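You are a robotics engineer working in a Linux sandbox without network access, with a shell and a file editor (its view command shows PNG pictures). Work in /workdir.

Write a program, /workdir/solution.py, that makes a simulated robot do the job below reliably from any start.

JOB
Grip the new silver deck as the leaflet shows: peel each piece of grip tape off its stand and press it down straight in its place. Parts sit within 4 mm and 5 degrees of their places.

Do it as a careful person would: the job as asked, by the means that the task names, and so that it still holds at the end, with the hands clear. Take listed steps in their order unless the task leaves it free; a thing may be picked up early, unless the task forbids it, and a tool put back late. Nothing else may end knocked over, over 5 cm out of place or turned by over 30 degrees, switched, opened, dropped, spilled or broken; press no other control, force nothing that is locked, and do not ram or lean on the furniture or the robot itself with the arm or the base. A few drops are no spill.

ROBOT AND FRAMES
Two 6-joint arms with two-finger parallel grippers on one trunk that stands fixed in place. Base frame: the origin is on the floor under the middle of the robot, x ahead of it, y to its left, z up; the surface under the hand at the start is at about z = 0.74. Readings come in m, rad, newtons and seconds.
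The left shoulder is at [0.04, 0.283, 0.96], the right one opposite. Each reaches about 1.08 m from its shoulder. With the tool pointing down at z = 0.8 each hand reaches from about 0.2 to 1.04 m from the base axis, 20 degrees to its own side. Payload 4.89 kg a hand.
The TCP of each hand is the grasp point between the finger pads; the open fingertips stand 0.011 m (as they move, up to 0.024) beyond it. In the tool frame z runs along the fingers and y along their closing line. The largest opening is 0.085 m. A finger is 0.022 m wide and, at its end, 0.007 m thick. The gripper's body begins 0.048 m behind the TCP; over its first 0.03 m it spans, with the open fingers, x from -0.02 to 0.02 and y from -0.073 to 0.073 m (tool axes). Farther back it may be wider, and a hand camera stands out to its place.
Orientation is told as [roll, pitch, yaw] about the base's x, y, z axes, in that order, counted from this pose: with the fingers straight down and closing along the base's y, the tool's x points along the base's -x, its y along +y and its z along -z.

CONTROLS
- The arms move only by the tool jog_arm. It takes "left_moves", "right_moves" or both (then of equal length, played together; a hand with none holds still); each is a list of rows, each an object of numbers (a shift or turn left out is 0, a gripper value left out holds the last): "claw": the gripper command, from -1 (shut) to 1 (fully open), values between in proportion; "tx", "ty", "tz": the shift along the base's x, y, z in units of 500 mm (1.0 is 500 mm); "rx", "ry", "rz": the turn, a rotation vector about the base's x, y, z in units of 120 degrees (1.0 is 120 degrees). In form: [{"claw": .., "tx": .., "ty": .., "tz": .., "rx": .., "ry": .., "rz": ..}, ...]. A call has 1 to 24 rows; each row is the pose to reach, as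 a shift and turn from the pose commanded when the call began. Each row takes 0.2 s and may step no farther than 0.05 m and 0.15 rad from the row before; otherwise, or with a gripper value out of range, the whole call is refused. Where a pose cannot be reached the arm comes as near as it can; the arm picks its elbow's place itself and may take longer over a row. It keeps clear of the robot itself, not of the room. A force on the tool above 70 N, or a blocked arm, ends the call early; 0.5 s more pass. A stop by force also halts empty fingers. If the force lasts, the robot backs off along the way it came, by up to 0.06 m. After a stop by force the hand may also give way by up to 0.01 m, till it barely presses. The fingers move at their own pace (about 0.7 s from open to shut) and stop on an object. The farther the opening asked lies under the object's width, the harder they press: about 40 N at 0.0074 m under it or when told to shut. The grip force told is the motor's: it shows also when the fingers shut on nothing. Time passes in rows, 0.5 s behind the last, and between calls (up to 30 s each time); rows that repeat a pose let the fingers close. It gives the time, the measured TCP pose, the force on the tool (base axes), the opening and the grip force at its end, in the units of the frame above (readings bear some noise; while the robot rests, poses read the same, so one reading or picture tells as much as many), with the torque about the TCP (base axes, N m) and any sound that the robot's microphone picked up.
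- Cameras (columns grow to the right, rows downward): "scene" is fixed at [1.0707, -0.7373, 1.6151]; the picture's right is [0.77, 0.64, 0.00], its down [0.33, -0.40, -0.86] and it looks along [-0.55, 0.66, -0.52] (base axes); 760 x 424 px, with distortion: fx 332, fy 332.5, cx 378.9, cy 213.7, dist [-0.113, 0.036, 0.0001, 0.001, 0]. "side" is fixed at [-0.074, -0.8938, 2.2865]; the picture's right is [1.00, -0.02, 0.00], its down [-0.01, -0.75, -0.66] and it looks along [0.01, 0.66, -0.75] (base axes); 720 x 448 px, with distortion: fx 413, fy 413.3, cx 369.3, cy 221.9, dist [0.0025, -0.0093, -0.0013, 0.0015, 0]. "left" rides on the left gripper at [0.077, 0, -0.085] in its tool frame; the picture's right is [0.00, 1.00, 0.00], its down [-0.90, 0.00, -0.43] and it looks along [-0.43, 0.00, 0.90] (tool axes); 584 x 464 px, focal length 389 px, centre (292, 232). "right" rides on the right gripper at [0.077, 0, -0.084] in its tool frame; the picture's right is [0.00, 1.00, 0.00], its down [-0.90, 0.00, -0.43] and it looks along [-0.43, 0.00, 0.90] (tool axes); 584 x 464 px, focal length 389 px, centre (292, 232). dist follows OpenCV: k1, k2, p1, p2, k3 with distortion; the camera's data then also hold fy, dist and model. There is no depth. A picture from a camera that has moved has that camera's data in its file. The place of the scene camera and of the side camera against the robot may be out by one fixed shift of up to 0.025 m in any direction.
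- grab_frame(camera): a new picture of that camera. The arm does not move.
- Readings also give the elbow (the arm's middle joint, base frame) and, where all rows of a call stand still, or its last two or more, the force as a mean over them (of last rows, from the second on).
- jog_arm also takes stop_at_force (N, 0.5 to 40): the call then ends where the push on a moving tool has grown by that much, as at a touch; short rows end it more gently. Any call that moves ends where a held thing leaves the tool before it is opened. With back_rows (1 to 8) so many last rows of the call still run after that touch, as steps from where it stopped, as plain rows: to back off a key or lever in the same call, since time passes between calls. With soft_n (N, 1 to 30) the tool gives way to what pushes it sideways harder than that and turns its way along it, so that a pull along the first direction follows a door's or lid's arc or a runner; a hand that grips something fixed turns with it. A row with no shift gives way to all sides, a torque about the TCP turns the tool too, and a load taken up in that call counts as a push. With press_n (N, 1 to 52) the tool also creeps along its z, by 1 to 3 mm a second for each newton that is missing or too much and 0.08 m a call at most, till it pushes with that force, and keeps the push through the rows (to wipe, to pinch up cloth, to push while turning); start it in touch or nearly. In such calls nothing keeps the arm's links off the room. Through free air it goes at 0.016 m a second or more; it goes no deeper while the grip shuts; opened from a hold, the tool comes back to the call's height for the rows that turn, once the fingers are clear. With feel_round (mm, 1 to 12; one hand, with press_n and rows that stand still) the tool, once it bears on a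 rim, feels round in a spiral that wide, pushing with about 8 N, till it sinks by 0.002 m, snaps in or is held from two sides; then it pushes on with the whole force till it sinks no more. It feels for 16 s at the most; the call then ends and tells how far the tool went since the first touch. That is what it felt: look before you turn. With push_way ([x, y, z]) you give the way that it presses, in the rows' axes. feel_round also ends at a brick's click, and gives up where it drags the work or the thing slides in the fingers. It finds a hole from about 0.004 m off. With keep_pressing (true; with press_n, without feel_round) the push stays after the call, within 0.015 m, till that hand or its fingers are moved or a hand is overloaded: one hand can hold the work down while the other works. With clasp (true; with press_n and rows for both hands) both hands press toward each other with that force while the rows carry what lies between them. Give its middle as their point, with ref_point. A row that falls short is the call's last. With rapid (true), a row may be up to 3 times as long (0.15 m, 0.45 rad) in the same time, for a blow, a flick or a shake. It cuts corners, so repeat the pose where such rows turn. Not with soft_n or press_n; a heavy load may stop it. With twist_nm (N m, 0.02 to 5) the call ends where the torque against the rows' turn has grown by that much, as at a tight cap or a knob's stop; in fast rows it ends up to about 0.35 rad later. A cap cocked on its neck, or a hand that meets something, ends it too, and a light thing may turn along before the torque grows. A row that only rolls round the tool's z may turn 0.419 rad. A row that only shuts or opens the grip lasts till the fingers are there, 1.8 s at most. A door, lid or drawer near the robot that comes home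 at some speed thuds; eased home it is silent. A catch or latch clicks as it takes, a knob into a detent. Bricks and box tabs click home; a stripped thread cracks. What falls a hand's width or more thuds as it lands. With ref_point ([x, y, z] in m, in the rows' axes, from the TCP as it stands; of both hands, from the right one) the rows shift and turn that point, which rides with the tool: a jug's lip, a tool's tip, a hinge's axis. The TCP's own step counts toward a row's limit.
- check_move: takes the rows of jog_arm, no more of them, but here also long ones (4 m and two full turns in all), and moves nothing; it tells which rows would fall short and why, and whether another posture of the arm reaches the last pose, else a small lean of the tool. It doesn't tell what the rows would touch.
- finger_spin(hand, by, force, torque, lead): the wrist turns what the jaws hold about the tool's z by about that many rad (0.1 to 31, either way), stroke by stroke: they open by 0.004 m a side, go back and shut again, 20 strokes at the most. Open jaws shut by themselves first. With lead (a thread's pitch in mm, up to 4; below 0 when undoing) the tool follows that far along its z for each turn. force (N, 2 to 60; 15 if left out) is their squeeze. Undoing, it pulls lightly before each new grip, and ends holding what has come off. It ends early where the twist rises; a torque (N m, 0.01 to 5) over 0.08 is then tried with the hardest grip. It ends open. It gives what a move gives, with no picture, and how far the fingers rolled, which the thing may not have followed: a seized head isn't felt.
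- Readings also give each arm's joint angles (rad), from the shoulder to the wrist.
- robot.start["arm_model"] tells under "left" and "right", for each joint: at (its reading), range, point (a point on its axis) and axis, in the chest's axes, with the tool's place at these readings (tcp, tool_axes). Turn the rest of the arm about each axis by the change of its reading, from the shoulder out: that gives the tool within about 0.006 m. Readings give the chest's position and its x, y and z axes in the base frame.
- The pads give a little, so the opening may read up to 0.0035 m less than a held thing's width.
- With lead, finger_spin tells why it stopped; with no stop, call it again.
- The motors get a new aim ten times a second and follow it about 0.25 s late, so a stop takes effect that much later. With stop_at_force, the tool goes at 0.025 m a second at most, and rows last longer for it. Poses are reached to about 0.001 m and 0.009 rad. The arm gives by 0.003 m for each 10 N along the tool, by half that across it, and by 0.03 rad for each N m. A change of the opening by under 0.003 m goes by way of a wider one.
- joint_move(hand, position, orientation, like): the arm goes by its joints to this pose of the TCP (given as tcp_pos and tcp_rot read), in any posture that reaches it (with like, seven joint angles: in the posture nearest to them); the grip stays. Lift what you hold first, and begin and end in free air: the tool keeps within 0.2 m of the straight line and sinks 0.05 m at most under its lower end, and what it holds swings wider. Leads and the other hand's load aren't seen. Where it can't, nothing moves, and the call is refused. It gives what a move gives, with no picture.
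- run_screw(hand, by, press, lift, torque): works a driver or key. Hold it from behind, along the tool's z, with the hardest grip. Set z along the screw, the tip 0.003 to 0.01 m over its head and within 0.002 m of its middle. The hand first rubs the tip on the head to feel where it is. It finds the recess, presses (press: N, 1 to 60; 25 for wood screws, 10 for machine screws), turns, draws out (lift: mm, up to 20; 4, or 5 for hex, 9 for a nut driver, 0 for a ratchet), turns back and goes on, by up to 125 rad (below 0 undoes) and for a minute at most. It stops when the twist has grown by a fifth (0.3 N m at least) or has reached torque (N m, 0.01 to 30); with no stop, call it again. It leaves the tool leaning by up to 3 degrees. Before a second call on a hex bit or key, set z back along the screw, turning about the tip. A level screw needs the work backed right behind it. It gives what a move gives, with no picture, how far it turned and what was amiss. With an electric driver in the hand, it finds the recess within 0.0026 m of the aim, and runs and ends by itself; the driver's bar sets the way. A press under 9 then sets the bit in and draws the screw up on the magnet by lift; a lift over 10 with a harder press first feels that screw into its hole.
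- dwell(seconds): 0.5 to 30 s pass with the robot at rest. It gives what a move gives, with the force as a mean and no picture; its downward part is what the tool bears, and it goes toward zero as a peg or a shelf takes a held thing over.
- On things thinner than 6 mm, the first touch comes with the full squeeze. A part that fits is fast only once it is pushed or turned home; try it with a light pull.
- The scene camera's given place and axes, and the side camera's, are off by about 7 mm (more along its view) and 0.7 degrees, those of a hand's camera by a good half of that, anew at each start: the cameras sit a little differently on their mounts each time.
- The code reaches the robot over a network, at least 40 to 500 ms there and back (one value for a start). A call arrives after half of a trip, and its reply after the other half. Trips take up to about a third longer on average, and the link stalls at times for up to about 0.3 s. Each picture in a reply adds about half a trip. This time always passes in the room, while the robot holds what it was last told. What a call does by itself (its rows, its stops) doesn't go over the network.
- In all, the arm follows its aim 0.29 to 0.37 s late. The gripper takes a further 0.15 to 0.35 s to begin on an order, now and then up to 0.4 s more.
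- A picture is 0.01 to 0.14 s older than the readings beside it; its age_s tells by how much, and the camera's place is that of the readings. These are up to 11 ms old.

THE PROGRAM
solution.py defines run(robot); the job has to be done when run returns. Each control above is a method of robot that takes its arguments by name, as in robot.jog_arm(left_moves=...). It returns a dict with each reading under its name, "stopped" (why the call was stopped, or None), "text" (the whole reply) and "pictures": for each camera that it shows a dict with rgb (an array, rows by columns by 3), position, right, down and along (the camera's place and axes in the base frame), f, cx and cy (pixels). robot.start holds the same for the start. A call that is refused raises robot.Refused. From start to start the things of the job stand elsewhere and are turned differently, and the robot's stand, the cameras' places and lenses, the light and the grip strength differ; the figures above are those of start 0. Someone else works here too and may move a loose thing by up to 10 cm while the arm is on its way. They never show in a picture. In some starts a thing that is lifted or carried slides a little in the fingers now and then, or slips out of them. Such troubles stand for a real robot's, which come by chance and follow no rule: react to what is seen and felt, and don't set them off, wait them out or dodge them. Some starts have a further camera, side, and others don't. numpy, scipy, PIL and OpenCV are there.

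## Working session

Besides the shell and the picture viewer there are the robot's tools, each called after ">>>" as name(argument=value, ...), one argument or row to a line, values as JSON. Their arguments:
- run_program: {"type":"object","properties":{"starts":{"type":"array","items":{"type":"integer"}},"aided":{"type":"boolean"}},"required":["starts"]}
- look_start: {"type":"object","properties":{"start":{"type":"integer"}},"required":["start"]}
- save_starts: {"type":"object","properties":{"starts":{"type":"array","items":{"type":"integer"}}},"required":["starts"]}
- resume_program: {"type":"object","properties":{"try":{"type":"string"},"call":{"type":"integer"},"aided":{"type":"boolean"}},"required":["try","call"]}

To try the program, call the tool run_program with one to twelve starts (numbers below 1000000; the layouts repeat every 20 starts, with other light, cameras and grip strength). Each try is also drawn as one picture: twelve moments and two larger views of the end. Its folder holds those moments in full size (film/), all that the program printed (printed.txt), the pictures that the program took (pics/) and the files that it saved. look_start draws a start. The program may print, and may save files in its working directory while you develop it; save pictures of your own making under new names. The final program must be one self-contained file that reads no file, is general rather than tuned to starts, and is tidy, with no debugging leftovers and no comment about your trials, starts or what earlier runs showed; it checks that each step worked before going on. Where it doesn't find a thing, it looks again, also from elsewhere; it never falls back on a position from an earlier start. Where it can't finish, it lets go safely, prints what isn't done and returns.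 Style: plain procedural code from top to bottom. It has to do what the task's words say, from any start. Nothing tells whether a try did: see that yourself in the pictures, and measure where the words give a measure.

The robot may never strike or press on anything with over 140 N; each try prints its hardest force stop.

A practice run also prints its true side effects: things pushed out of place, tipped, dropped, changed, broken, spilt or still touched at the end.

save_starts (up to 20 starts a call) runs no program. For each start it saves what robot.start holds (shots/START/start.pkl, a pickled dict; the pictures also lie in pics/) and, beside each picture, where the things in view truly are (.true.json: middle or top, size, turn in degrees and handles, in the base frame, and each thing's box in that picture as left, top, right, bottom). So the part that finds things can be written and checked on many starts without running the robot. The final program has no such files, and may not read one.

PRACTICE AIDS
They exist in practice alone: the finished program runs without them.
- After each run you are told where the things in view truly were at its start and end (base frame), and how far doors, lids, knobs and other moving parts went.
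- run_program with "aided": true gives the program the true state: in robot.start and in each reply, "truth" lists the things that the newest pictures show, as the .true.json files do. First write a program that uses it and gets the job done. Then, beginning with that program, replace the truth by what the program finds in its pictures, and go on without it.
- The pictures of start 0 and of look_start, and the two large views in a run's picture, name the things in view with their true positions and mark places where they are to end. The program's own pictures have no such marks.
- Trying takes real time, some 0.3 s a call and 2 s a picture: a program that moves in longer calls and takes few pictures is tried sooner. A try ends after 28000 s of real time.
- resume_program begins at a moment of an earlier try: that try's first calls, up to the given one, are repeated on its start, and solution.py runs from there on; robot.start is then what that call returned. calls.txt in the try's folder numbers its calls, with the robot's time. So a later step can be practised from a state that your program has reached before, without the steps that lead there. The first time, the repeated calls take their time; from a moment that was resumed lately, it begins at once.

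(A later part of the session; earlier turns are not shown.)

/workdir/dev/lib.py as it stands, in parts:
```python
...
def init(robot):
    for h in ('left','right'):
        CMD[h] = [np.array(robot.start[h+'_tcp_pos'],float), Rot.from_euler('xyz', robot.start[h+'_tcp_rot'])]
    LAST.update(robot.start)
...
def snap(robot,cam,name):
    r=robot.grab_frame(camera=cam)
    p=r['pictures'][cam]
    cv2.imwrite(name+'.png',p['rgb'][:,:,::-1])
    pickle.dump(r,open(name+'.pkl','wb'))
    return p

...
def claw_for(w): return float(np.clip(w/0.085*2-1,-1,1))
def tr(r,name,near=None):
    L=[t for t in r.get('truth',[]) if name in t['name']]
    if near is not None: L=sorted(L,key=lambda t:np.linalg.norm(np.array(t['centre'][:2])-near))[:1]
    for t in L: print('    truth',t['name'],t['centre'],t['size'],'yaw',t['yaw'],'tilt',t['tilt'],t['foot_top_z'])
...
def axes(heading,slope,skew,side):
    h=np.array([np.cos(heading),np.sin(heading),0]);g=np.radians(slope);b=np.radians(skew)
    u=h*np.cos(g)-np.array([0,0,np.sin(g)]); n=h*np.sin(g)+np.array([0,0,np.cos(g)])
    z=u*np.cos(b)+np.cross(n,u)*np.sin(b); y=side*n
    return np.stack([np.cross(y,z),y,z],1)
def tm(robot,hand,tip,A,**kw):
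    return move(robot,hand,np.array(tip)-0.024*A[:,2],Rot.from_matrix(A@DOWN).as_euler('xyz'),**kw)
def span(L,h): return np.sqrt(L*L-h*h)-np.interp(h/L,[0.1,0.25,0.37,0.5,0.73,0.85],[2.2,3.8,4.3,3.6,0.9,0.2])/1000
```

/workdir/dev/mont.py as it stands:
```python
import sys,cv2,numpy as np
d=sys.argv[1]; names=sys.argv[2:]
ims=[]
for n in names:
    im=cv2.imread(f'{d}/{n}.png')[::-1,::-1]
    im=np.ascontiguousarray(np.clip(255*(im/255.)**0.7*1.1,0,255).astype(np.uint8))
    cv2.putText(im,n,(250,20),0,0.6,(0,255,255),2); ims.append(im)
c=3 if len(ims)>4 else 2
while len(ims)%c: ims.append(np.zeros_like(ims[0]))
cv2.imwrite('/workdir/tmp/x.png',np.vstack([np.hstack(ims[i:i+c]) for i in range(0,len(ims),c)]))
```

View /workdir/tmp/x1.png

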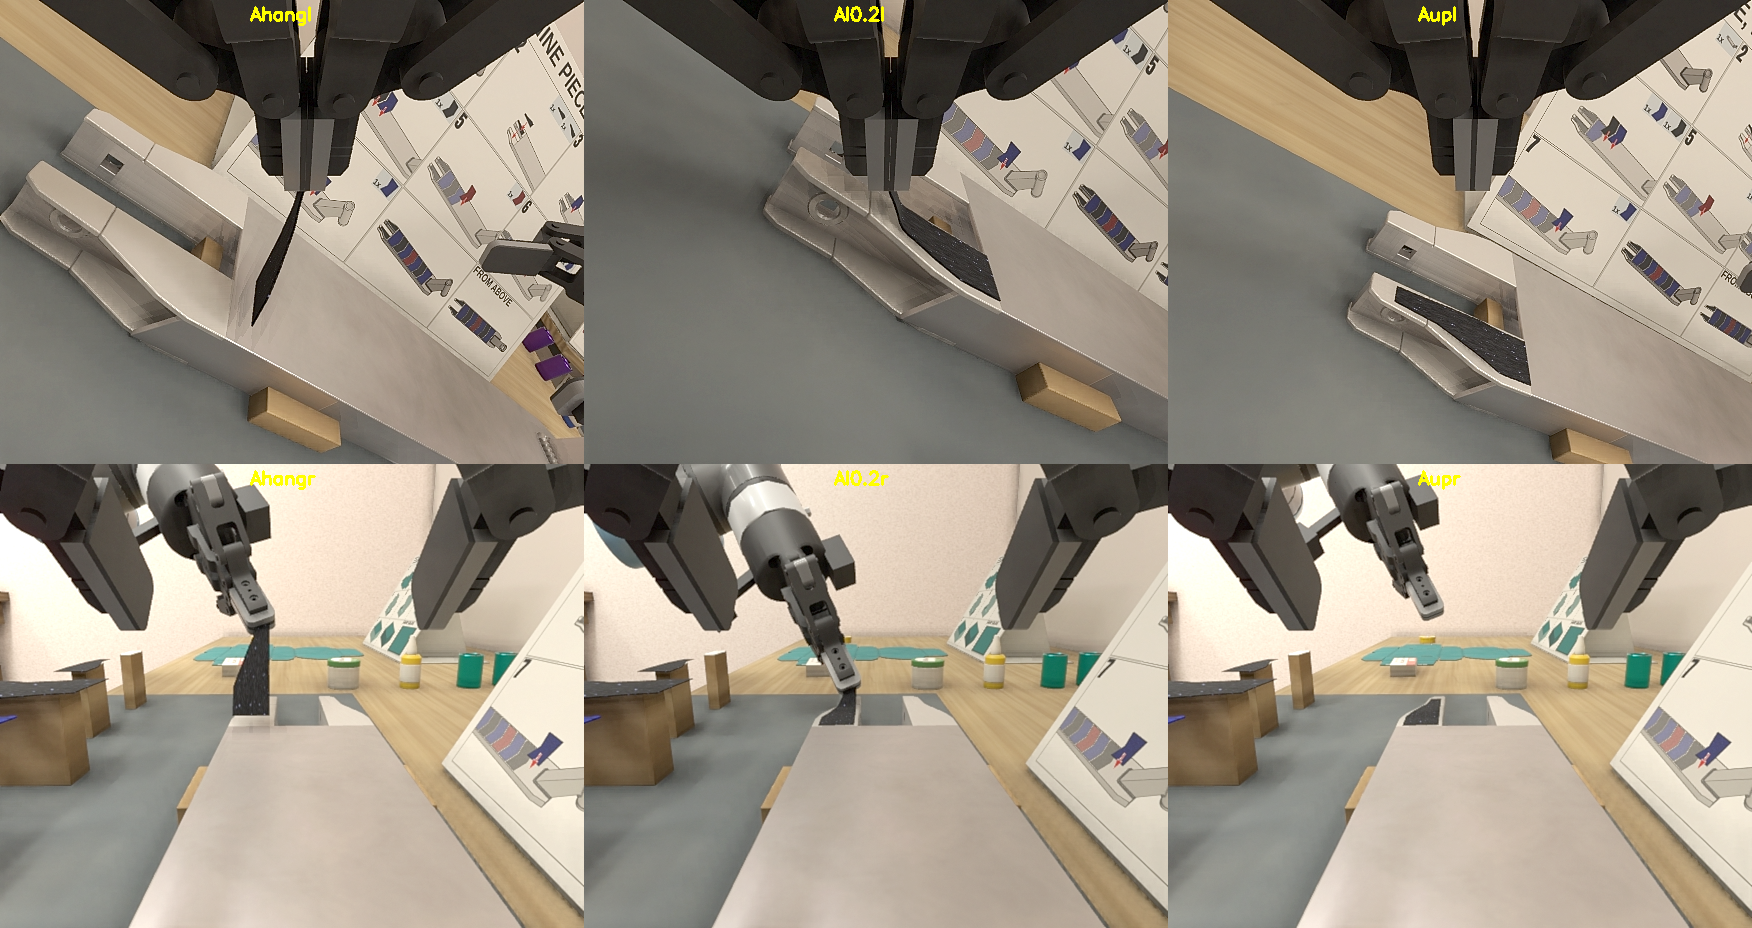

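View /workdir/tmp/x2.png

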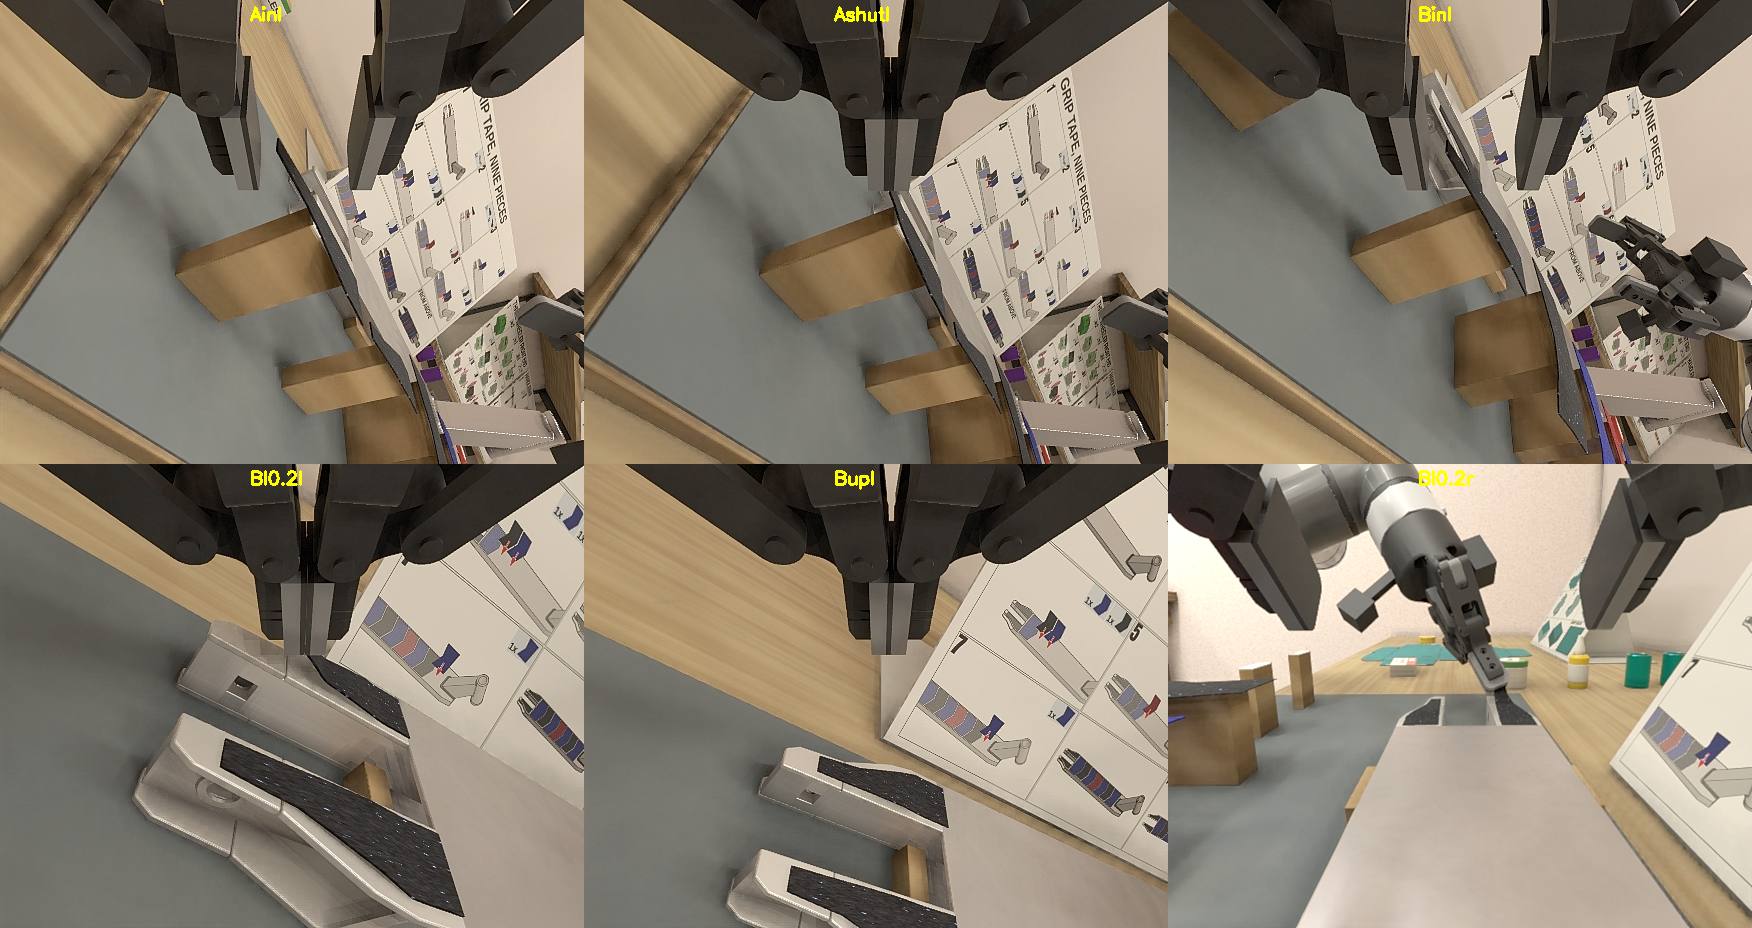

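View /workdir/start0/pics/000_scene.png

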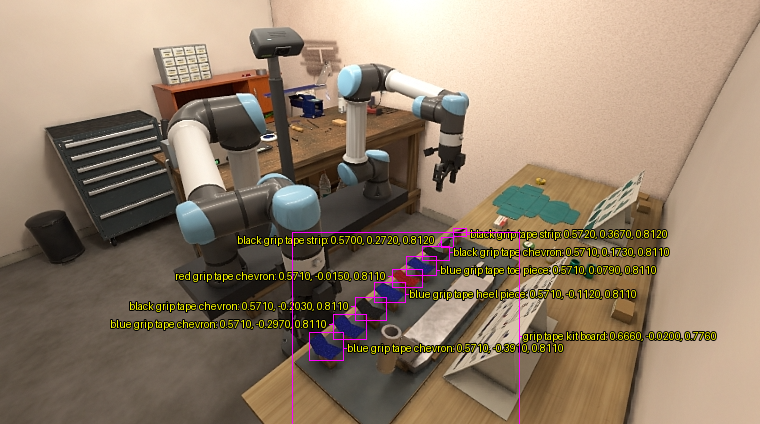

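```bash
cd /workdir; cat dev/lib.py > solution.py; cat >> solution.py <<'EOF'
def run(robot):
    init(robot)
    up=np.array([0,0,1.]); u=np.array([1.,0,0]); L=0.082; name='black grip tape chevron'
    tab=np.array([0.524,0.1725,0.8126]); end0=np.array([0.798,0.1075,0.7805]); near=[tab[:2]+[0.04,0]]
    def rep(t,r,pic=False):
        print(t,'F',r['left_force'],r.get('left_mean force'),'w',r['left_grip_width'],r['stopped'],end=''); tr(r,name,near[0])
        if pic: snap(robot,'left',t)
    A=lambda s:axes(0,s,0,1)
    g=tab+u*0.012+up*0.0025
    tm(robot,'left',g-u*0.035+up*0.1,A(40),claw=claw_for(0.03))
    tm(robot,'left',g-A(25)[:,2]*0.03,A(25))
    rep('in',tm(robot,'left',g,A(25),step=0.008,hold=2))
    rep('shut',tm(robot,'left',g,A(25),claw=-1,hold=6))
    for a,h,s in [(14,14,35),(19,32,45),(27,55,50),(35,100,50)]:
        rep(f'p{h}',tm(robot,'left',tab+u*a/1000+up*h/1000,A(s),step=0.004))
    near[0]=end0[:2]-[0.04,0]
    PATH=[(0.85,45),(0.75,45),(0.6,47),(0.45,50),(0.3,53)]
    def lay(tag,end,pics=False):
        rep(tag+'hang',tm(robot,'left',end-u*0.028+up*0.085,A(45),step=0.02,hold=4),pics)
        rep(tag+'touch',tm(robot,'left',end-u*0.033+up*0.073,A(45),step=0.002,hold=2),pics)
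        for f,s in PATH:
            r=tm(robot,'left',end-u*span(L,L*f)+up*L*f,A(s),step=0.003,hold=2); rep(tag+f'l{f}',r,pics or f==0.3)
    def lift(tag,end):
        for f,s in PATH[-2::-1]:
            r=tm(robot,'left',end-u*span(L,L*f)+up*L*f,A(s),step=0.003,hold=4); rep(tag+f'u{f}',r)
        for a,h in [(33,73),(22,78),(12,82),(8,90),(8,100)]:
            rep(tag+f'u{h}',tm(robot,'left',end-u*a/1000+up*h/1000,A(45),step=0.003,hold=4))
    tm(robot,'left',end0-u*0.028+up*0.13,A(45),step=0.025)
    lay('a',end0,True); lift('a',end0)
    lay('b',end0); lift('b',end0)
    e=end0+[-0.003,0.002,0]; lay('c',e); lift('c',e)
    B=axes(np.radians(100),55,0,1)
    if B[2,0]<0: B=axes(np.radians(100),55,0,-1)
    def right_at(p,**k): return tm(robot,'right',p,axes(np.radians(90),55,0,-1),**k)
    for tag,depth in [('d',0.0005),('e',0.005)]:
        lay(tag,end0)
        spot=np.array([0.788,0.112,0.781+0.004])
        right_at(spot+[0,-0.08,0.1],claw=-1); right_at(spot+up*0.01,step=0.02)
        for k in range(12):
            r=right_at(spot+up*(0.002-0.001*k),step=0.003,hold=4); print('press',k,r['right_tcp_pos'],r['right_mean force'])
            if abs(r['right_mean force'][2])>(3 if tag=='d' else 18): break
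        snap(robot,'left',tag+'press')
        right_at(spot+up*0.02,step=0.01); right_at(spot+[0,-0.12,0.1])
        lift(tag,end0)
EOF
```

```text
(no output)
```

>>> run_program(
  starts=[0],
  aided=true,
)

```text
start 0: the program ran to its end; ended at 311 s after 130 calls; force stops 0; side effects: gt piece is still touched; picture: runs/012_start0/film.png
truly, at the start (base frame, m): black grip tape strip middle [0.572, 0.367, 0.812], turned -90.0 degrees; black grip tape strip middle [0.57, 0.272, 0.812], turned -90.0 degrees; blue grip tape heel piece middle [0.571, -0.112, 0.811], turned -90.0 degrees; black grip tape chevron middle [0.571, 0.173, 0.811], turned -90.0 degrees; blue grip tape chevron middle [0.571, -0.297, 0.811], turned -90.0 degrees; red grip tape chevron middle [0.571, -0.015, 0.811], turned -90.0 degrees; blue grip tape chevron middle [0.571, -0.391, 0.811], turned -90.0 degrees; black grip tape chevron middle [0.571, -0.203, 0.811], turned -90.0 degrees; blue grip tape toe piece middle [0.571, 0.079, 0.811], turned -90.0 degrees; grease pot middle [0.826, -0.555, 0.762], turned -100.0 degrees; threadlock dropper middle [0.926, -0.56, 0.779], turned 90.0 degrees; grip tape kit board middle [0.666, -0.02, 0.776], turned -90.0 degrees
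truly, at the end (base frame, m): black grip tape strip middle [0.572, 0.367, 0.812], turned -90.0 degrees; black grip tape strip middle [0.57, 0.272, 0.812], turned -90.0 degrees; blue grip tape heel piece middle [0.571, -0.112, 0.811], turned -90.0 degrees; black grip tape chevron middle [0.8, 0.108, 0.846], turned -91.0 degrees; blue grip tape chevron middle [0.571, -0.297, 0.811], turned -90.0 degrees; red grip tape chevron middle [0.571, -0.015, 0.811], turned -90.0 degrees; blue grip tape chevron middle [0.571, -0.391, 0.811], turned -90.0 degrees; black grip tape chevron middle [0.571, -0.203, 0.811], turned -90.0 degrees; blue grip tape toe piece middle [0.571, 0.079, 0.811], turned -90.0 degrees; new silver scooter deck middle [0.751, -0.041, 0.856], turned -90.0 degrees; grip tape leaflet middle [0.952, -0.006, 0.873], turned -90.0 degrees; grip tape kit board middle [0.666, -0.02, 0.776], turned -90.0 degrees; paste pot middle [0.826, 0.515, 0.761], turned -100.0 degrees
 40 [0.776, 0.845]
el0.45 F [0.5, 0.3, -0.7] [-0.01, 0.04, -0.34] w 0.0009 None    truth black grip tape chevron [0.763, 0.109, 0.806] [0.06, 0.094, 0.001] yaw -92.0 tilt 31 [0.779, 0.834]
el0.3 F [-0.1, 0.0, -0.2] [0.05, -0.25, 0.1] w 0.0009 None    truth black grip tape chevron [0.761, 0.109, 0.801] [0.06, 0.094, 0.001] yaw -92.0 tilt 18 [0.78, 0.823]
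press 0 [0.788, 0.0982, 0.8071] [0.01, -0.12, -0.03]
press 1 [0.7877, 0.0983, 0.8061] [0.03, -0.1, 0.01]
press 2 [0.7879, 0.0982, 0.8051] [0.09, 0.16, 0.01]
press 3 [0.7878, 0.0986, 0.8041] [0.23, -0.06, 0.04]
press 4 [0.7878, 0.0982, 0.8031] [-0.04, 0.06, 0.23]
press 5 [0.7878, 0.0982, 0.8029] [0.39, 0.44, 2.06]
press 6 [0.7882, 0.0981, 0.8027] [0.16, 0.25, 4.33]
press 7 [0.7882, 0.0979, 0.8026] [1.77, 2.34, 5.92]
press 8 [0.7883, 0.0979, 0.8027] [0.99, 2.18, 7.49]
press 9 [0.7883, 0.0978, 0.8026] [0.52, 2.27, 9.31]
press 10 [0.7884, 0.0978, 0.8024] [-2.24, 0.17, 11.69]
press 11 [0.7885, 0.0978, 0.8023] [-2.74, -0.12, 13.56]
eu0.45 F [-0.2, -0.9, 0.2] [0.0, 0.18, -0.11] w 0.0009 None    truth black grip tape chevron [0.762, 0.108, 0.806] [0.06, 0.094, 0.001] yaw -91.0 tilt 32 [0.779, 0.834]
eu0.6 F [-0.1, 0.2, -0.8] [-0.02, 0.16, -0.11] w 0.0009 None    truth black grip tape chevron [0.764, 0.109, 0.811] [0.06, 0.094, 0.001] yaw -91.0 tilt 41 [0.776, 0.845]
eu0.75 F [-0.4, 0.5, -0.2] [0.13, 0.09, 0.03] w 0.0009 None    truth black grip tape chevron [0.768, 0.108, 0.815] [0.06, 0.094, 0.001] yaw -91.0 tilt 52 [0.773, 0.857]
eu0.85 F [0.2, 0.6, 0.2] [0.08, 0.27, -0.18] w 0.0009 None    truth black grip tape chevron [0.771, 0.108, 0.819] [0.06, 0.094, 0.001] yaw -91.0 tilt 61 [0.772, 0.865]
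eu73 F [0.0, -0.6, 0.9] [0.43, 0.15, -0.07] w 0.0009 None    truth black grip tape chevron [0.777, 0.108, 0.82] [0.06, 0.094, 0.001] yaw -91.0 tilt 65 [0.771, 0.869]
eu78 F [0.5, -0.4, -0.5] [-0.05, -0.14, 0.08] w 0.0009 None    truth black grip tape chevron [0.785, 0.108, 0.824] [0.06, 0.094, 0.001] yaw -91.0 tilt 69 [0.774, 0.873]
eu82 F [-0.5, 0.3, 0.4] [0.15, -0.27, -0.11] w 0.0009 None    truth black grip tape chevron [0.796, 0.108, 0.828] [0.06, 0.094, 0.001] yaw -91.0 tilt 69 [0.779, 0.878]
eu90 F [0.4, 0.2, 0.6] [0.07, -0.22, 0.23] w 0.0009 None    truth black grip tape chevron [0.8, 0.108, 0.836] [0.06, 0.094, 0.001] yaw -91.0 tilt 69 [0.787, 0.886]
eu100 F [-0.9, 0.7, 0.5] [0.08, -0.25, -0.18] w 0.0009 None    truth black grip tape chevron [0.8, 0.108, 0.846] [0.06, 0.094, 0.001] yaw -91.0 tilt 69 [0.796, 0.895]
```

```bash
cd /workdir; cat runs/012*/printed.txt | sed -e 's/truth black grip tape chevron//' -e 's/\[0.06, 0.094, 0.001\]//' -e 's/F \[[^]]*\]//' | head -100; python3 dev/mont.py runs/012_start0 ahang atouch al0.75 al0.45 al0.3 epress
```

```text
in  [0.12, 0.08, 0.04] w 0.0301 None     [0.571, 0.173, 0.811]  yaw -90.0 tilt 0 [0.809, 0.813]
shut  [0.93, -0.11, -0.07] w 0.0009 None     [0.572, 0.173, 0.817]  yaw -90.0 tilt 0 [0.809, 0.824]
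p14  None w 0.0009 None     [0.574, 0.173, 0.825]  yaw -90.0 tilt 10 [0.812, 0.839]
p32  None w 0.0009 None     [0.576, 0.173, 0.834]  yaw -90.0 tilt 27 [0.808, 0.86]
p55  None w 0.0009 None     [0.576, 0.172, 0.845]  yaw -90.0 tilt 46 [0.805, 0.884]
p100  None w 0.0009 None     [0.568, 0.172, 0.879]  yaw -90.0 tilt 71 [0.828, 0.929]
ahang  [-0.21, 0.0, -0.1] w 0.0009 None     [0.78, 0.108, 0.831]  yaw -90.0 tilt 69 [0.782, 0.881]
atouch  [-0.38, -0.1, 0.06] w 0.0009 None     [0.776, 0.107, 0.82]  yaw -90.0 tilt 66 [0.771, 0.869]
al0.85  [-0.14, -0.12, 0.12] w 0.0009 None     [0.77, 0.107, 0.819]  yaw -90.0 tilt 62 [0.772, 0.866]
al0.75  [-0.17, -0.34, 0.07] w 0.0009 None     [0.767, 0.107, 0.815]  yaw -90.0 tilt 52 [0.773, 0.858]
al0.6  [-0.22, -0.11, -0.24] w 0.0009 None     [0.764, 0.108, 0.811]  yaw -90.0 tilt 42 [0.776, 0.846]
al0.45  [0.18, -0.36, -0.01] w 0.0009 None     [0.762, 0.107, 0.806]  yaw -90.0 tilt 32 [0.778, 0.834]
al0.3  [0.1, -0.47, 0.08] w 0.0009 None     [0.76, 0.108, 0.801]  yaw -90.0 tilt 20 [0.78, 0.823]
au0.45  [0.01, 0.17, -0.11] w 0.0009 None     [0.762, 0.108, 0.806]  yaw -91.0 tilt 32 [0.778, 0.834]
au0.6  [0.05, 0.04, 0.04] w 0.0009 None     [0.764, 0.108, 0.811]  yaw -91.0 tilt 41 [0.776, 0.846]
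au0.75  [-0.1, 0.05, -0.03] w 0.0009 None     [0.768, 0.107, 0.815]  yaw -91.0 tilt 52 [0.773, 0.858]
au0.85  [0.03, 0.15, 0.13] w 0.0009 None     [0.77, 0.108, 0.819]  yaw -91.0 tilt 62 [0.772, 0.866]
au73  [-0.15, 0.12, -0.14] w 0.0009 None     [0.776, 0.107, 0.82]  yaw -91.0 tilt 66 [0.771, 0.869]
au78  [0.15, 0.05, 0.07] w 0.0009 None     [0.785, 0.108, 0.824]  yaw -91.0 tilt 69 [0.774, 0.873]
au82  [0.33, 0.09, 0.03] w 0.0009 None     [0.796, 0.108, 0.829]  yaw -91.0 tilt 69 [0.779, 0.878]
au90  [-0.06, -0.1, -0.27] w 0.0009 None     [0.8, 0.108, 0.837]  yaw -91.0 tilt 69 [0.787, 0.886]
au100  [-0.26, 0.03, 0.01] w 0.0009 None     [0.8, 0.108, 0.847]  yaw -91.0 tilt 69 [0.797, 0.896]
bhang  [-0.38, 0.18, 0.17] w 0.0009 None     [0.78, 0.108, 0.832]  yaw -91.0 tilt 69 [0.782, 0.881]
btouch  [-0.12, -0.1, 0.14] w 0.0009 None     [0.777, 0.108, 0.82]  yaw -91.0 tilt 66 [0.771, 0.869]
bl0.85  [0.03, -0.4, -0.18] w 0.0009 None     [0.771, 0.108, 0.819]  yaw -91.0 tilt 61 [0.772, 0.866]
bl0.75  [-0.19, -0.05, -0.19] w 0.0009 None     [0.767, 0.108, 0.815]  yaw -91.0 tilt 52 [0.773, 0.857]
bl0.6  [-0.16, -0.08, -0.23] w 0.0009 None     [0.764, 0.108, 0.811]  yaw -91.0 tilt 41 [0.776, 0.846]
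bl0.45  [0.22, 0.11, 0.11] w 0.0009 None     [0.762, 0.108, 0.806]  yaw -91.0 tilt 32 [0.778, 0.834]
bl0.3  [0.24, -0.24, 0.1] w 0.0009 None     [0.759, 0.108, 0.801]  yaw -91.0 tilt 17 [0.779, 0.823]
bu0.45  [-0.08, -0.27, 0.21] w 0.0009 None     [0.762, 0.108, 0.806]  yaw -91.0 tilt 32 [0.779, 0.834]
bu0.6  [0.01, -0.18, 0.1] w 0.0009 None     [0.764, 0.107, 0.811]  yaw -91.0 tilt 41 [0.776, 0.846]
bu0.75  [-0.17, -0.04, -0.08] w 0.0009 None     [0.767, 0.107, 0.816]  yaw -91.0 tilt 52 [0.773, 0.858]
bu0.85  [-0.12, 0.09, -0.25] w 0.0009 None     [0.77, 0.108, 0.819]  yaw -91.0 tilt 61 [0.772, 0.865]
bu73  [0.13, 0.03, 0.0] w 0.0009 None     [0.777, 0.108, 0.82]  yaw -91.0 tilt 66 [0.771, 0.869]
bu78  [0.13, -0.19, 0.08] w 0.0009 None     [0.786, 0.108, 0.824]  yaw -91.0 tilt 69 [0.775, 0.874]
bu82  [0.1, -0.12, 0.06] w 0.0009 None     [0.795, 0.108, 0.828]  yaw -91.0 tilt 69 [0.779, 0.878]
bu90  [-0.05, -0.08, 0.23] w 0.0009 None     [0.799, 0.108, 0.837]  yaw -91.0 tilt 69 [0.787, 0.886]
bu100  [0.02, 0.25, -0.06] w 0.0009 None     [0.799, 0.108, 0.846]  yaw -91.0 tilt 69 [0.797, 0.896]
chang  [-0.14, 0.03, -0.2] w 0.0009 None     [0.777, 0.11, 0.832]  yaw -91.0 tilt 69 [0.782, 0.881]
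ctouch  [0.1, -0.04, -0.23] w 0.0009 None     [0.774, 0.11, 0.82]  yaw -91.0 tilt 65 [0.771, 0.869]
cl0.85  [0.05, -0.09, -0.12] w 0.0009 None     [0.768, 0.109, 0.819]  yaw -91.0 tilt 61 [0.772, 0.865]
cl0.75  [-0.02, -0.25, 0.13] w 0.0009 None     [0.764, 0.109, 0.815]  yaw -91.0 tilt 52 [0.773, 0.857]
cl0.6  [-0.26, 0.22, -0.1] w 0.0009 None     [0.761, 0.11, 0.811]  yaw -91.0 tilt 41 [0.776, 0.846]
cl0.45  [-0.3, -0.16, 0.02] w 0.0009 None     [0.759, 0.109, 0.806]  yaw -91.0 tilt 32 [0.779, 0.834]
cl0.3  [-0.16, -1.61, 0.17] w 0.0009 None     [0.757, 0.11, 0.801]  yaw -91.0 tilt 17 [0.779, 0.823]
cu0.45  [0.01, -0.33, -0.12] w 0.0009 None     [0.759, 0.11, 0.806]  yaw -91.0 tilt 32 [0.778, 0.835]
cu0.6  [-0.11, -0.07, 0.12] w 0.0009 None     [0.761, 0.11, 0.811]  yaw -91.0 tilt 41 [0.776, 0.845]
cu0.75  [0.18, -0.13, 0.48] w 0.0009 None     [0.764, 0.11, 0.815]  yaw -91.0 tilt 52 [0.773, 0.857]
cu0.85  [-0.09, -0.2, -0.07] w 0.0009 None     [0.768, 0.11, 0.818]  yaw -92.0 tilt 61 [0.772, 0.865]
cu73  [0.0, 0.0, -0.14] w 0.0009 None     [0.774, 0.11, 0.82]  yaw -92.0 tilt 66 [0.771, 0.869]
cu78  [0.2, 0.0, -0.14] w 0.0009 None     [0.783, 0.111, 0.824]  yaw -92.0 tilt 69 [0.775, 0.874]
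cu82  [0.11, -0.24, -0.14] w 0.0009 None     [0.793, 0.111, 0.828]  yaw -92.0 tilt 69 [0.778, 0.877]
cu90  [-0.02, 0.2, -0.16] w 0.0009 None     [0.797, 0.112, 0.836]  yaw -93.0 tilt 69 [0.787, 0.886]
cu100  [-0.04, 0.04, -0.15] w 0.0009 None     [0.797, 0.112, 0.846]  yaw -93.0 tilt 69 [0.796, 0.895]
dhang  [-0.13, -0.14, 0.02] w 0.0009 None     [0.78, 0.109, 0.831]  yaw -93.0 tilt 69 [0.782, 0.881]
dtouch  [0.36, -0.06, -0.27] w 0.0009 None     [0.781, 0.109, 0.822]  yaw -93.0 tilt 61 [0.774, 0.869]
dl0.85  [-0.29, -0.12, -0.2] w 0.0009 None     [0.773, 0.109, 0.819]  yaw -93.0 tilt 61 [0.772, 0.866]
dl0.75  [-0.1, -0.38, -0.11] w 0.0009 None     [0.769, 0.109, 0.815]  yaw -93.0 tilt 51 [0.774, 0.857]
dl0.6  [-0.21, -0.2, -0.22] w 0.0009 None     [0.765, 0.109, 0.811]  yaw -93.0 tilt 41 [0.776, 0.846]
dl0.45  [-0.07, -0.05, -0.07] w 0.0009 None     [0.763, 0.11, 0.806]  yaw -92.0 tilt 31 [0.779, 0.834]
dl0.3  [-0.05, -1.85, -0.2] w 0.0009 None     [0.761, 0.109, 0.801]  yaw -92.0 tilt 18 [0.78, 0.822]
press 0 [0.7881, 0.0982, 0.8069] [-0.09, -0.11, -0.12]
press 1 [0.7881, 0.0979, 0.8058] [-0.32, 0.14, -0.11]
press 2 [0.7881, 0.0982, 0.8049] [-0.12, 0.0, -0.02]
press 3 [0.788, 0.0983, 0.804] [0.15, -0.03, 0.09]
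press 4 [0.7881, 0.098, 0.8033] [0.03, 0.1, 0.78]
press 5 [0.788, 0.098, 0.8031] [-0.31, 0.06, 2.22]
press 6 [0.788, 0.098, 0.803] [-0.71, 0.26, 4.32]
du0.45  [0.06, -0.03, 0.13] w 0.0009 None     [0.762, 0.109, 0.806]  yaw -92.0 tilt 32 [0.779, 0.833]
du0.6  [-0.1, -0.14, -0.11] w 0.0009 None     [0.765, 0.109, 0.81]  yaw -92.0 tilt 41 [0.776, 0.845]
du0.75  [-0.04, 0.01, -0.04] w 0.0009 None     [0.769, 0.109, 0.815]  yaw -93.0 tilt 52 [0.773, 0.856]
du0.85  [-0.15, 0.01, 0.05] w 0.0009 None     [0.771, 0.109, 0.818]  yaw -93.0 tilt 61 [0.772, 0.865]
du73  [0.21, -0.09, 0.05] w 0.0009 None     [0.778, 0.109, 0.819]  yaw -93.0 tilt 64 [0.771, 0.868]
du78  [0.22, -0.3, -0.09] w 0.0009 None     [0.786, 0.11, 0.823]  yaw -93.0 tilt 69 [0.774, 0.873]
du82  [0.1, -0.14, -0.11] w 0.0009 None     [0.796, 0.109, 0.828]  yaw -93.0 tilt 69 [0.778, 0.877]
du90  [-0.1, 0.09, 0.04] w 0.0009 None     [0.8, 0.109, 0.836]  yaw -93.0 tilt 69 [0.786, 0.885]
du100  [0.03, 0.16, -0.17] w 0.0009 None     [0.8, 0.109, 0.845]  yaw -93.0 tilt 69 [0.796, 0.895]
ehang  [-0.09, -0.09, 0.27] w 0.0009 None     [0.781, 0.11, 0.831]  yaw -92.0 tilt 69 [0.782, 0.881]
etouch  [0.05, 0.1, 0.13] w 0.0009 None     [0.784, 0.109, 0.823]  yaw -92.0 tilt 57 [0.777, 0.869]
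el0.85  [-0.28, 0.13, -0.2] w 0.0009 None     [0.772, 0.109, 0.818]  yaw -92.0 tilt 60 [0.772, 0.865]
el0.75  [-0.46, -0.22, 0.16] w 0.0009 None     [0.769, 0.109, 0.815]  yaw -92.0 tilt 51 [0.774, 0.857]
el0.6  [0.22, -0.3, -0.2] w 0.0009 None     [0.766, 0.11, 0.811]  yaw -92.0 tilt 40 [0.776, 0.845]
el0.45  [-0.01, 0.04, -0.34] w 0.0009 None     [0.763, 0.109, 0.806]  yaw -92.0 tilt 31 [0.779, 0.834]
el0.3  [0.05, -0.25, 0.1] w 0.0009 None     [0.761, 0.109, 0.801]  yaw -92.0 tilt 18 [0.78, 0.823]
press 0 [0.788, 0.0982, 0.8071] [0.01, -0.12, -0.03]
press 1 [0.7877, 0.0983, 0.8061] [0.03, -0.1, 0.01]
press 2 [0.7879, 0.0982, 0.8051] [0.09, 0.16, 0.01]
press 3 [0.7878, 0.0986, 0.8041] [0.23, -0.06, 0.04]
press 4 [0.7878, 0.0982, 0.8031] [-0.04, 0.06, 0.23]
press 5 [0.7878, 0.0982, 0.8029] [0.39, 0.44, 2.06]
press 6 [0.7882, 0.0981, 0.8027] [0.16, 0.25, 4.33]
press 7 [0.7882, 0.0979, 0.8026] [1.77, 2.34, 5.92]
press 8 [0.7883, 0.0979, 0.8027] [0.99, 2.18, 7.49]
press 9 [0.7883, 0.0978, 0.8026] [0.52, 2.27, 9.31]
press 10 [0.7884, 0.0978, 0.8024] [-2.24, 0.17, 11.69]
press 11 [0.7885, 0.0978, 0.8023] [-2.74, -0.12, 13.56]
eu0.45  [0.0, 0.18, -0.11] w 0.0009 None     [0.762, 0.108, 0.806]  yaw -91.0 tilt 32 [0.779, 0.834]
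eu0.6  [-0.02, 0.16, -0.11] w 0.0009 None     [0.764, 0.109, 0.811]  yaw -91.0 tilt 41 [0.776, 0.845]
eu0.75  [0.13, 0.09, 0.03] w 0.0009 None     [0.768, 0.108, 0.815]  yaw -91.0 tilt 52 [0.773, 0.857]
eu0.85  [0.08, 0.27, -0.18] w 0.0009 None     [0.771, 0.108, 0.819]  yaw -91.0 tilt 61 [0.772, 0.865]
```

View /workdir/tmp/x.png

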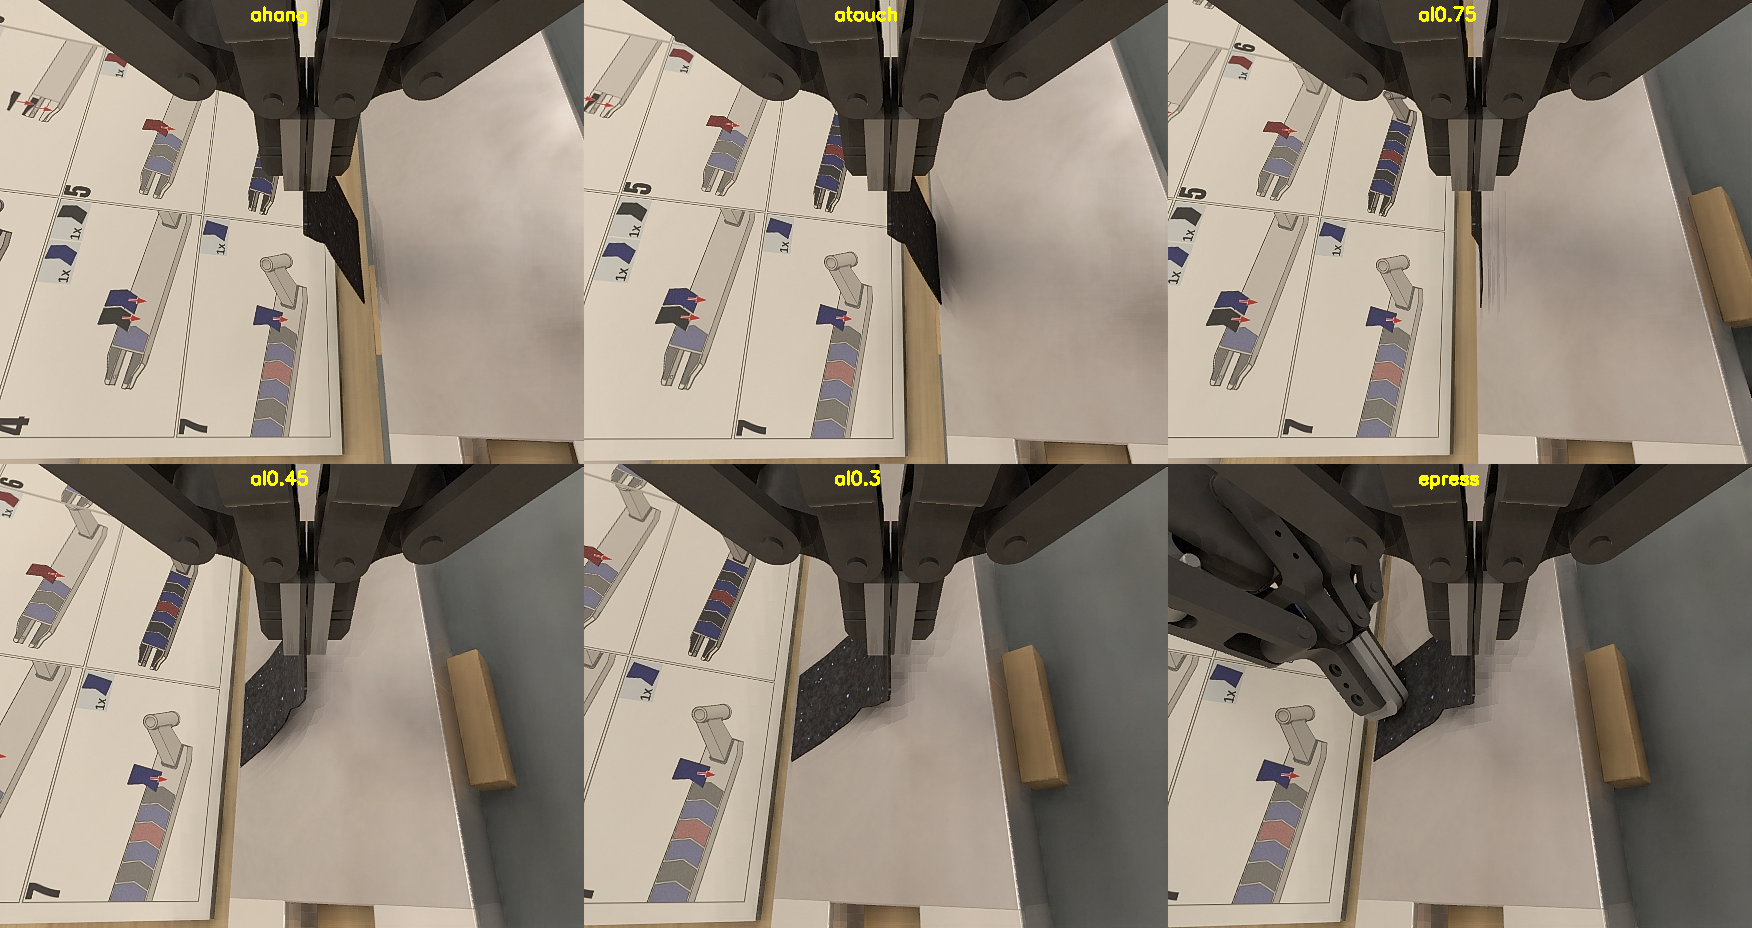

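```bash
cd /workdir; cat dev/lib.py > solution.py; cat >> solution.py <<'EOF'
def run(robot):
    init(robot)
    up=np.array([0,0,1.]); u=np.array([1.,0,0]); L=0.082; name='black grip tape chevron'
    tab=np.array([0.524,0.1725,0.8126]); end0=np.array([0.796,0.1075,0.7805]); near=[tab[:2]+[0.04,0]]
    def rep(t,r,pic=False):
        print(t,'F',r['left_force'],r.get('left_mean force'),r['left_tcp_pos'],r['stopped'],end=''); tr(r,name,near[0])
        if pic: snap(robot,'left',t)
    A=lambda s:axes(0,s,0,1)
    g=tab+u*0.012+up*0.0025
    tm(robot,'left',g-u*0.035+up*0.1,A(40),claw=claw_for(0.03))
    tm(robot,'left',g-A(25)[:,2]*0.03,A(25))
    rep('in',tm(robot,'left',g,A(25),step=0.008,hold=2))
    rep('shut',tm(robot,'left',g,A(25),claw=-1,hold=6))
    for a,h,s in [(14,14,35),(19,32,45),(27,55,50),(35,100,50)]:
        rep(f'p{h}',tm(robot,'left',tab+u*a/1000+up*h/1000,A(s),step=0.004,stop_at_force=2.0))
    tm(robot,'left',tab+u*0.035+up*0.1,A(50),step=0.004)
    near[0]=end0[:2]-[0.04,0]
    PATH=[(0.85,45),(0.75,45),(0.6,47),(0.45,50),(0.3,53),(0.2,55)]
    def lay(tag,end):
        tm(robot,'left',end-u*0.028+up*0.085,A(45),step=0.02,hold=4)
        tm(robot,'left',end-u*0.033+up*0.073,A(45),step=0.002,hold=2)
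        for f,s in PATH:
            r=tm(robot,'left',end-u*span(L,L*f)+up*L*f,A(s),step=0.003,hold=2)
        rep(tag+'laid',r)
    def lift(tag,end):
        for f,s in PATH[-2::-1]:
            for k in range(4):
                r=tm(robot,'left',end-u*span(L,L*f)+up*L*f,A(s),step=0.003,stop_at_force=1.5*(k+1)); rep(tag+f'u{f}',r)
                if not r['stopped']: break
        for a,h in [(33,73),(22,78),(12,82),(8,90),(8,100)]:
            for k in range(4):
                r=tm(robot,'left',end-u*a/1000+up*h/1000,A(45),step=0.003,stop_at_force=1.5*(k+1)); rep(tag+f'u{h}',r)
                if not r['stopped']: break
    def right_at(p,**k): return tm(robot,'right',p,axes(np.radians(90),55,0,-1),**k)
    tm(robot,'left',end0-u*0.028+up*0.13,A(45),step=0.025)
    for tag,force,shear in [('a',0,0),('b',20,0),('c',0,1),('d',3,1),('e',20,1)]:
        lay(tag,end0)
        if force:
            spot=np.array([0.782,0.110,0.781+0.004])
            right_at(spot+[0,-0.08,0.1],claw=-1); right_at(spot+up*0.01,step=0.02)
            r=right_at(spot-up*(0.002+force/1800),step=0.003,hold=6); print('press',r['right_tcp_pos'],r['right_mean force'],end=''); tr(r,name,near[0])
            snap(robot,'left',tag+'press')
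            right_at(spot+up*0.02,step=0.01); right_at(spot+[0,-0.12,0.1])
        if shear:
            p=end0-u*span(L,L*0.2)+up*L*0.2; top=0
            for k in range(1,12):
                r=tm(robot,'left',p-u*0.001*k,A(55),step=0.001,hold=3); rep(tag+f'shear{k}',r)
                f=r['left_mean force'][0]; top=max(top,f)
                if f>13 or f<top-2: break
        lift(tag,end0)
EOF
```

```text
(no output)
```

>>> run_program(
  starts=[0],
  aided=true,
)

```text
start 0: the program ran to its end; ended at 323 s after 150 calls; force stops 0; side effects: gt piece is still touched; picture: runs/013_start0/film.png
truly, at the start (base frame, m): black grip tape strip middle [0.572, 0.367, 0.812], turned -90.0 degrees; black grip tape strip middle [0.57, 0.272, 0.812], turned -90.0 degrees; blue grip tape heel piece middle [0.571, -0.112, 0.811], turned -90.0 degrees; black grip tape chevron middle [0.571, 0.173, 0.811], turned -90.0 degrees; blue grip tape chevron middle [0.571, -0.297, 0.811], turned -90.0 degrees; red grip tape chevron middle [0.571, -0.015, 0.811], turned -90.0 degrees; blue grip tape chevron middle [0.571, -0.391, 0.811], turned -90.0 degrees; black grip tape chevron middle [0.571, -0.203, 0.811], turned -90.0 degrees; blue grip tape toe piece middle [0.571, 0.079, 0.811], turned -90.0 degrees; grease pot middle [0.826, -0.555, 0.762], turned -100.0 degrees; threadlock dropper middle [0.926, -0.56, 0.779], turned 90.0 degrees; grip tape kit board middle [0.666, -0.02, 0.776], turned -90.0 degrees
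truly, at the end (base frame, m): black grip tape strip middle [0.571, 0.367, 0.812], turned -90.0 degrees; black grip tape strip middle [0.57, 0.272, 0.812], turned -90.0 degrees; blue grip tape heel piece middle [0.571, -0.112, 0.811], turned -90.0 degrees; black grip tape chevron middle [0.799, 0.109, 0.846], turned -90.0 degrees; blue grip tape chevron middle [0.571, -0.297, 0.811], turned -90.0 degrees; red grip tape chevron middle [0.571, -0.015, 0.811], turned -90.0 degrees; blue grip tape chevron middle [0.571, -0.391, 0.811], turned -90.0 degrees; black grip tape chevron middle [0.571, -0.203, 0.811], turned -90.0 degrees; blue grip tape toe piece middle [0.571, 0.079, 0.811], turned -90.0 degrees; new silver scooter deck middle [0.751, -0.041, 0.856], turned -90.0 degrees; grip tape leaflet middle [0.952, -0.006, 0.873], turned -90.0 degrees; grip tape kit board middle [0.666, -0.02, 0.776], turned -90.0 degrees; paste pot middle [0.826, 0.515, 0.761], turned -100.0 degrees
ed in row 4 (left hand): the force on the tool changed by as much as was asked; the commanded pose now lies on the row's line, as far along as the tool got
eu0.45 F [0.1, -1.3, -0.2] None [0.7117, 0.1076, 0.8344] stopped in row 4 (left hand): the force on the tool changed by as much as was asked; the commanded pose now lies on the row's line, as far along as the tool got    truth black grip tape chevron [0.759, 0.108, 0.805] [0.06, 0.094, 0.001] yaw -90.0 tilt 39 [0.779, 0.832]
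eu0.45 F [-0.6, -3.4, -0.3] None [0.7106, 0.1073, 0.8357] None    truth black grip tape chevron [0.758, 0.108, 0.806] [0.06, 0.094, 0.001] yaw -90.0 tilt 38 [0.779, 0.833]
eu0.6 F [0.4, -3.6, -1.1] None [0.716, 0.1072, 0.8469] None    truth black grip tape chevron [0.761, 0.108, 0.811] [0.06, 0.094, 0.001] yaw -90.0 tilt 50 [0.778, 0.844]
stopped stopped in row 3 (left hand): the force on the tool changed by as much as was asked; the commanded pose now lies on the row's line, as far along as the tool got
eu0.75 F [-0.3, 0.7, -0.3] None [0.7175, 0.1077, 0.8489] stopped in row 3 (left hand): the force on the tool changed by as much as was asked; the commanded pose now lies on the row's line, as far along as the tool got    truth black grip tape chevron [0.764, 0.109, 0.811] [0.06, 0.094, 0.001] yaw -90.0 tilt 42 [0.776, 0.846]
eu0.75 F [-0.1, -0.6, 0.0] None [0.7248, 0.1076, 0.8585] None    truth black grip tape chevron [0.767, 0.109, 0.815] [0.06, 0.094, 0.001] yaw -90.0 tilt 50 [0.774, 0.856]
eu0.85 F [-0.7, 0.1, -0.6] None [0.7358, 0.1075, 0.8674] None    truth black grip tape chevron [0.77, 0.109, 0.818] [0.06, 0.094, 0.001] yaw -90.0 tilt 61 [0.772, 0.865]
eu73 F [0.0, -0.4, 0.3] None [0.7451, 0.1073, 0.8703] None    truth black grip tape chevron [0.776, 0.108, 0.82] [0.06, 0.094, 0.001] yaw -90.0 tilt 65 [0.771, 0.868]
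eu78 F [0.2, 0.1, -0.2] None [0.7567, 0.1079, 0.8758] None    truth black grip tape chevron [0.785, 0.109, 0.824] [0.06, 0.094, 0.001] yaw -90.0 tilt 69 [0.774, 0.873]
eu82 F [0.0, 0.1, -1.0] None [0.767, 0.1076, 0.8792] None    truth black grip tape chevron [0.795, 0.109, 0.827] [0.06, 0.094, 0.001] yaw -90.0 tilt 69 [0.778, 0.877]
eu90 F [-0.3, 0.0, -0.6] None [0.7702, 0.1075, 0.8875] None    truth black grip tape chevron [0.798, 0.108, 0.835] [0.06, 0.094, 0.001] yaw -90.0 tilt 69 [0.786, 0.885]
eu100 F [0.1, 0.4, -0.8] None [0.7709, 0.108, 0.8977] None    truth black grip tape chevron [0.799, 0.109, 0.846] [0.06, 0.094, 0.001] yaw -90.0 tilt 69 [0.796, 0.895]
```

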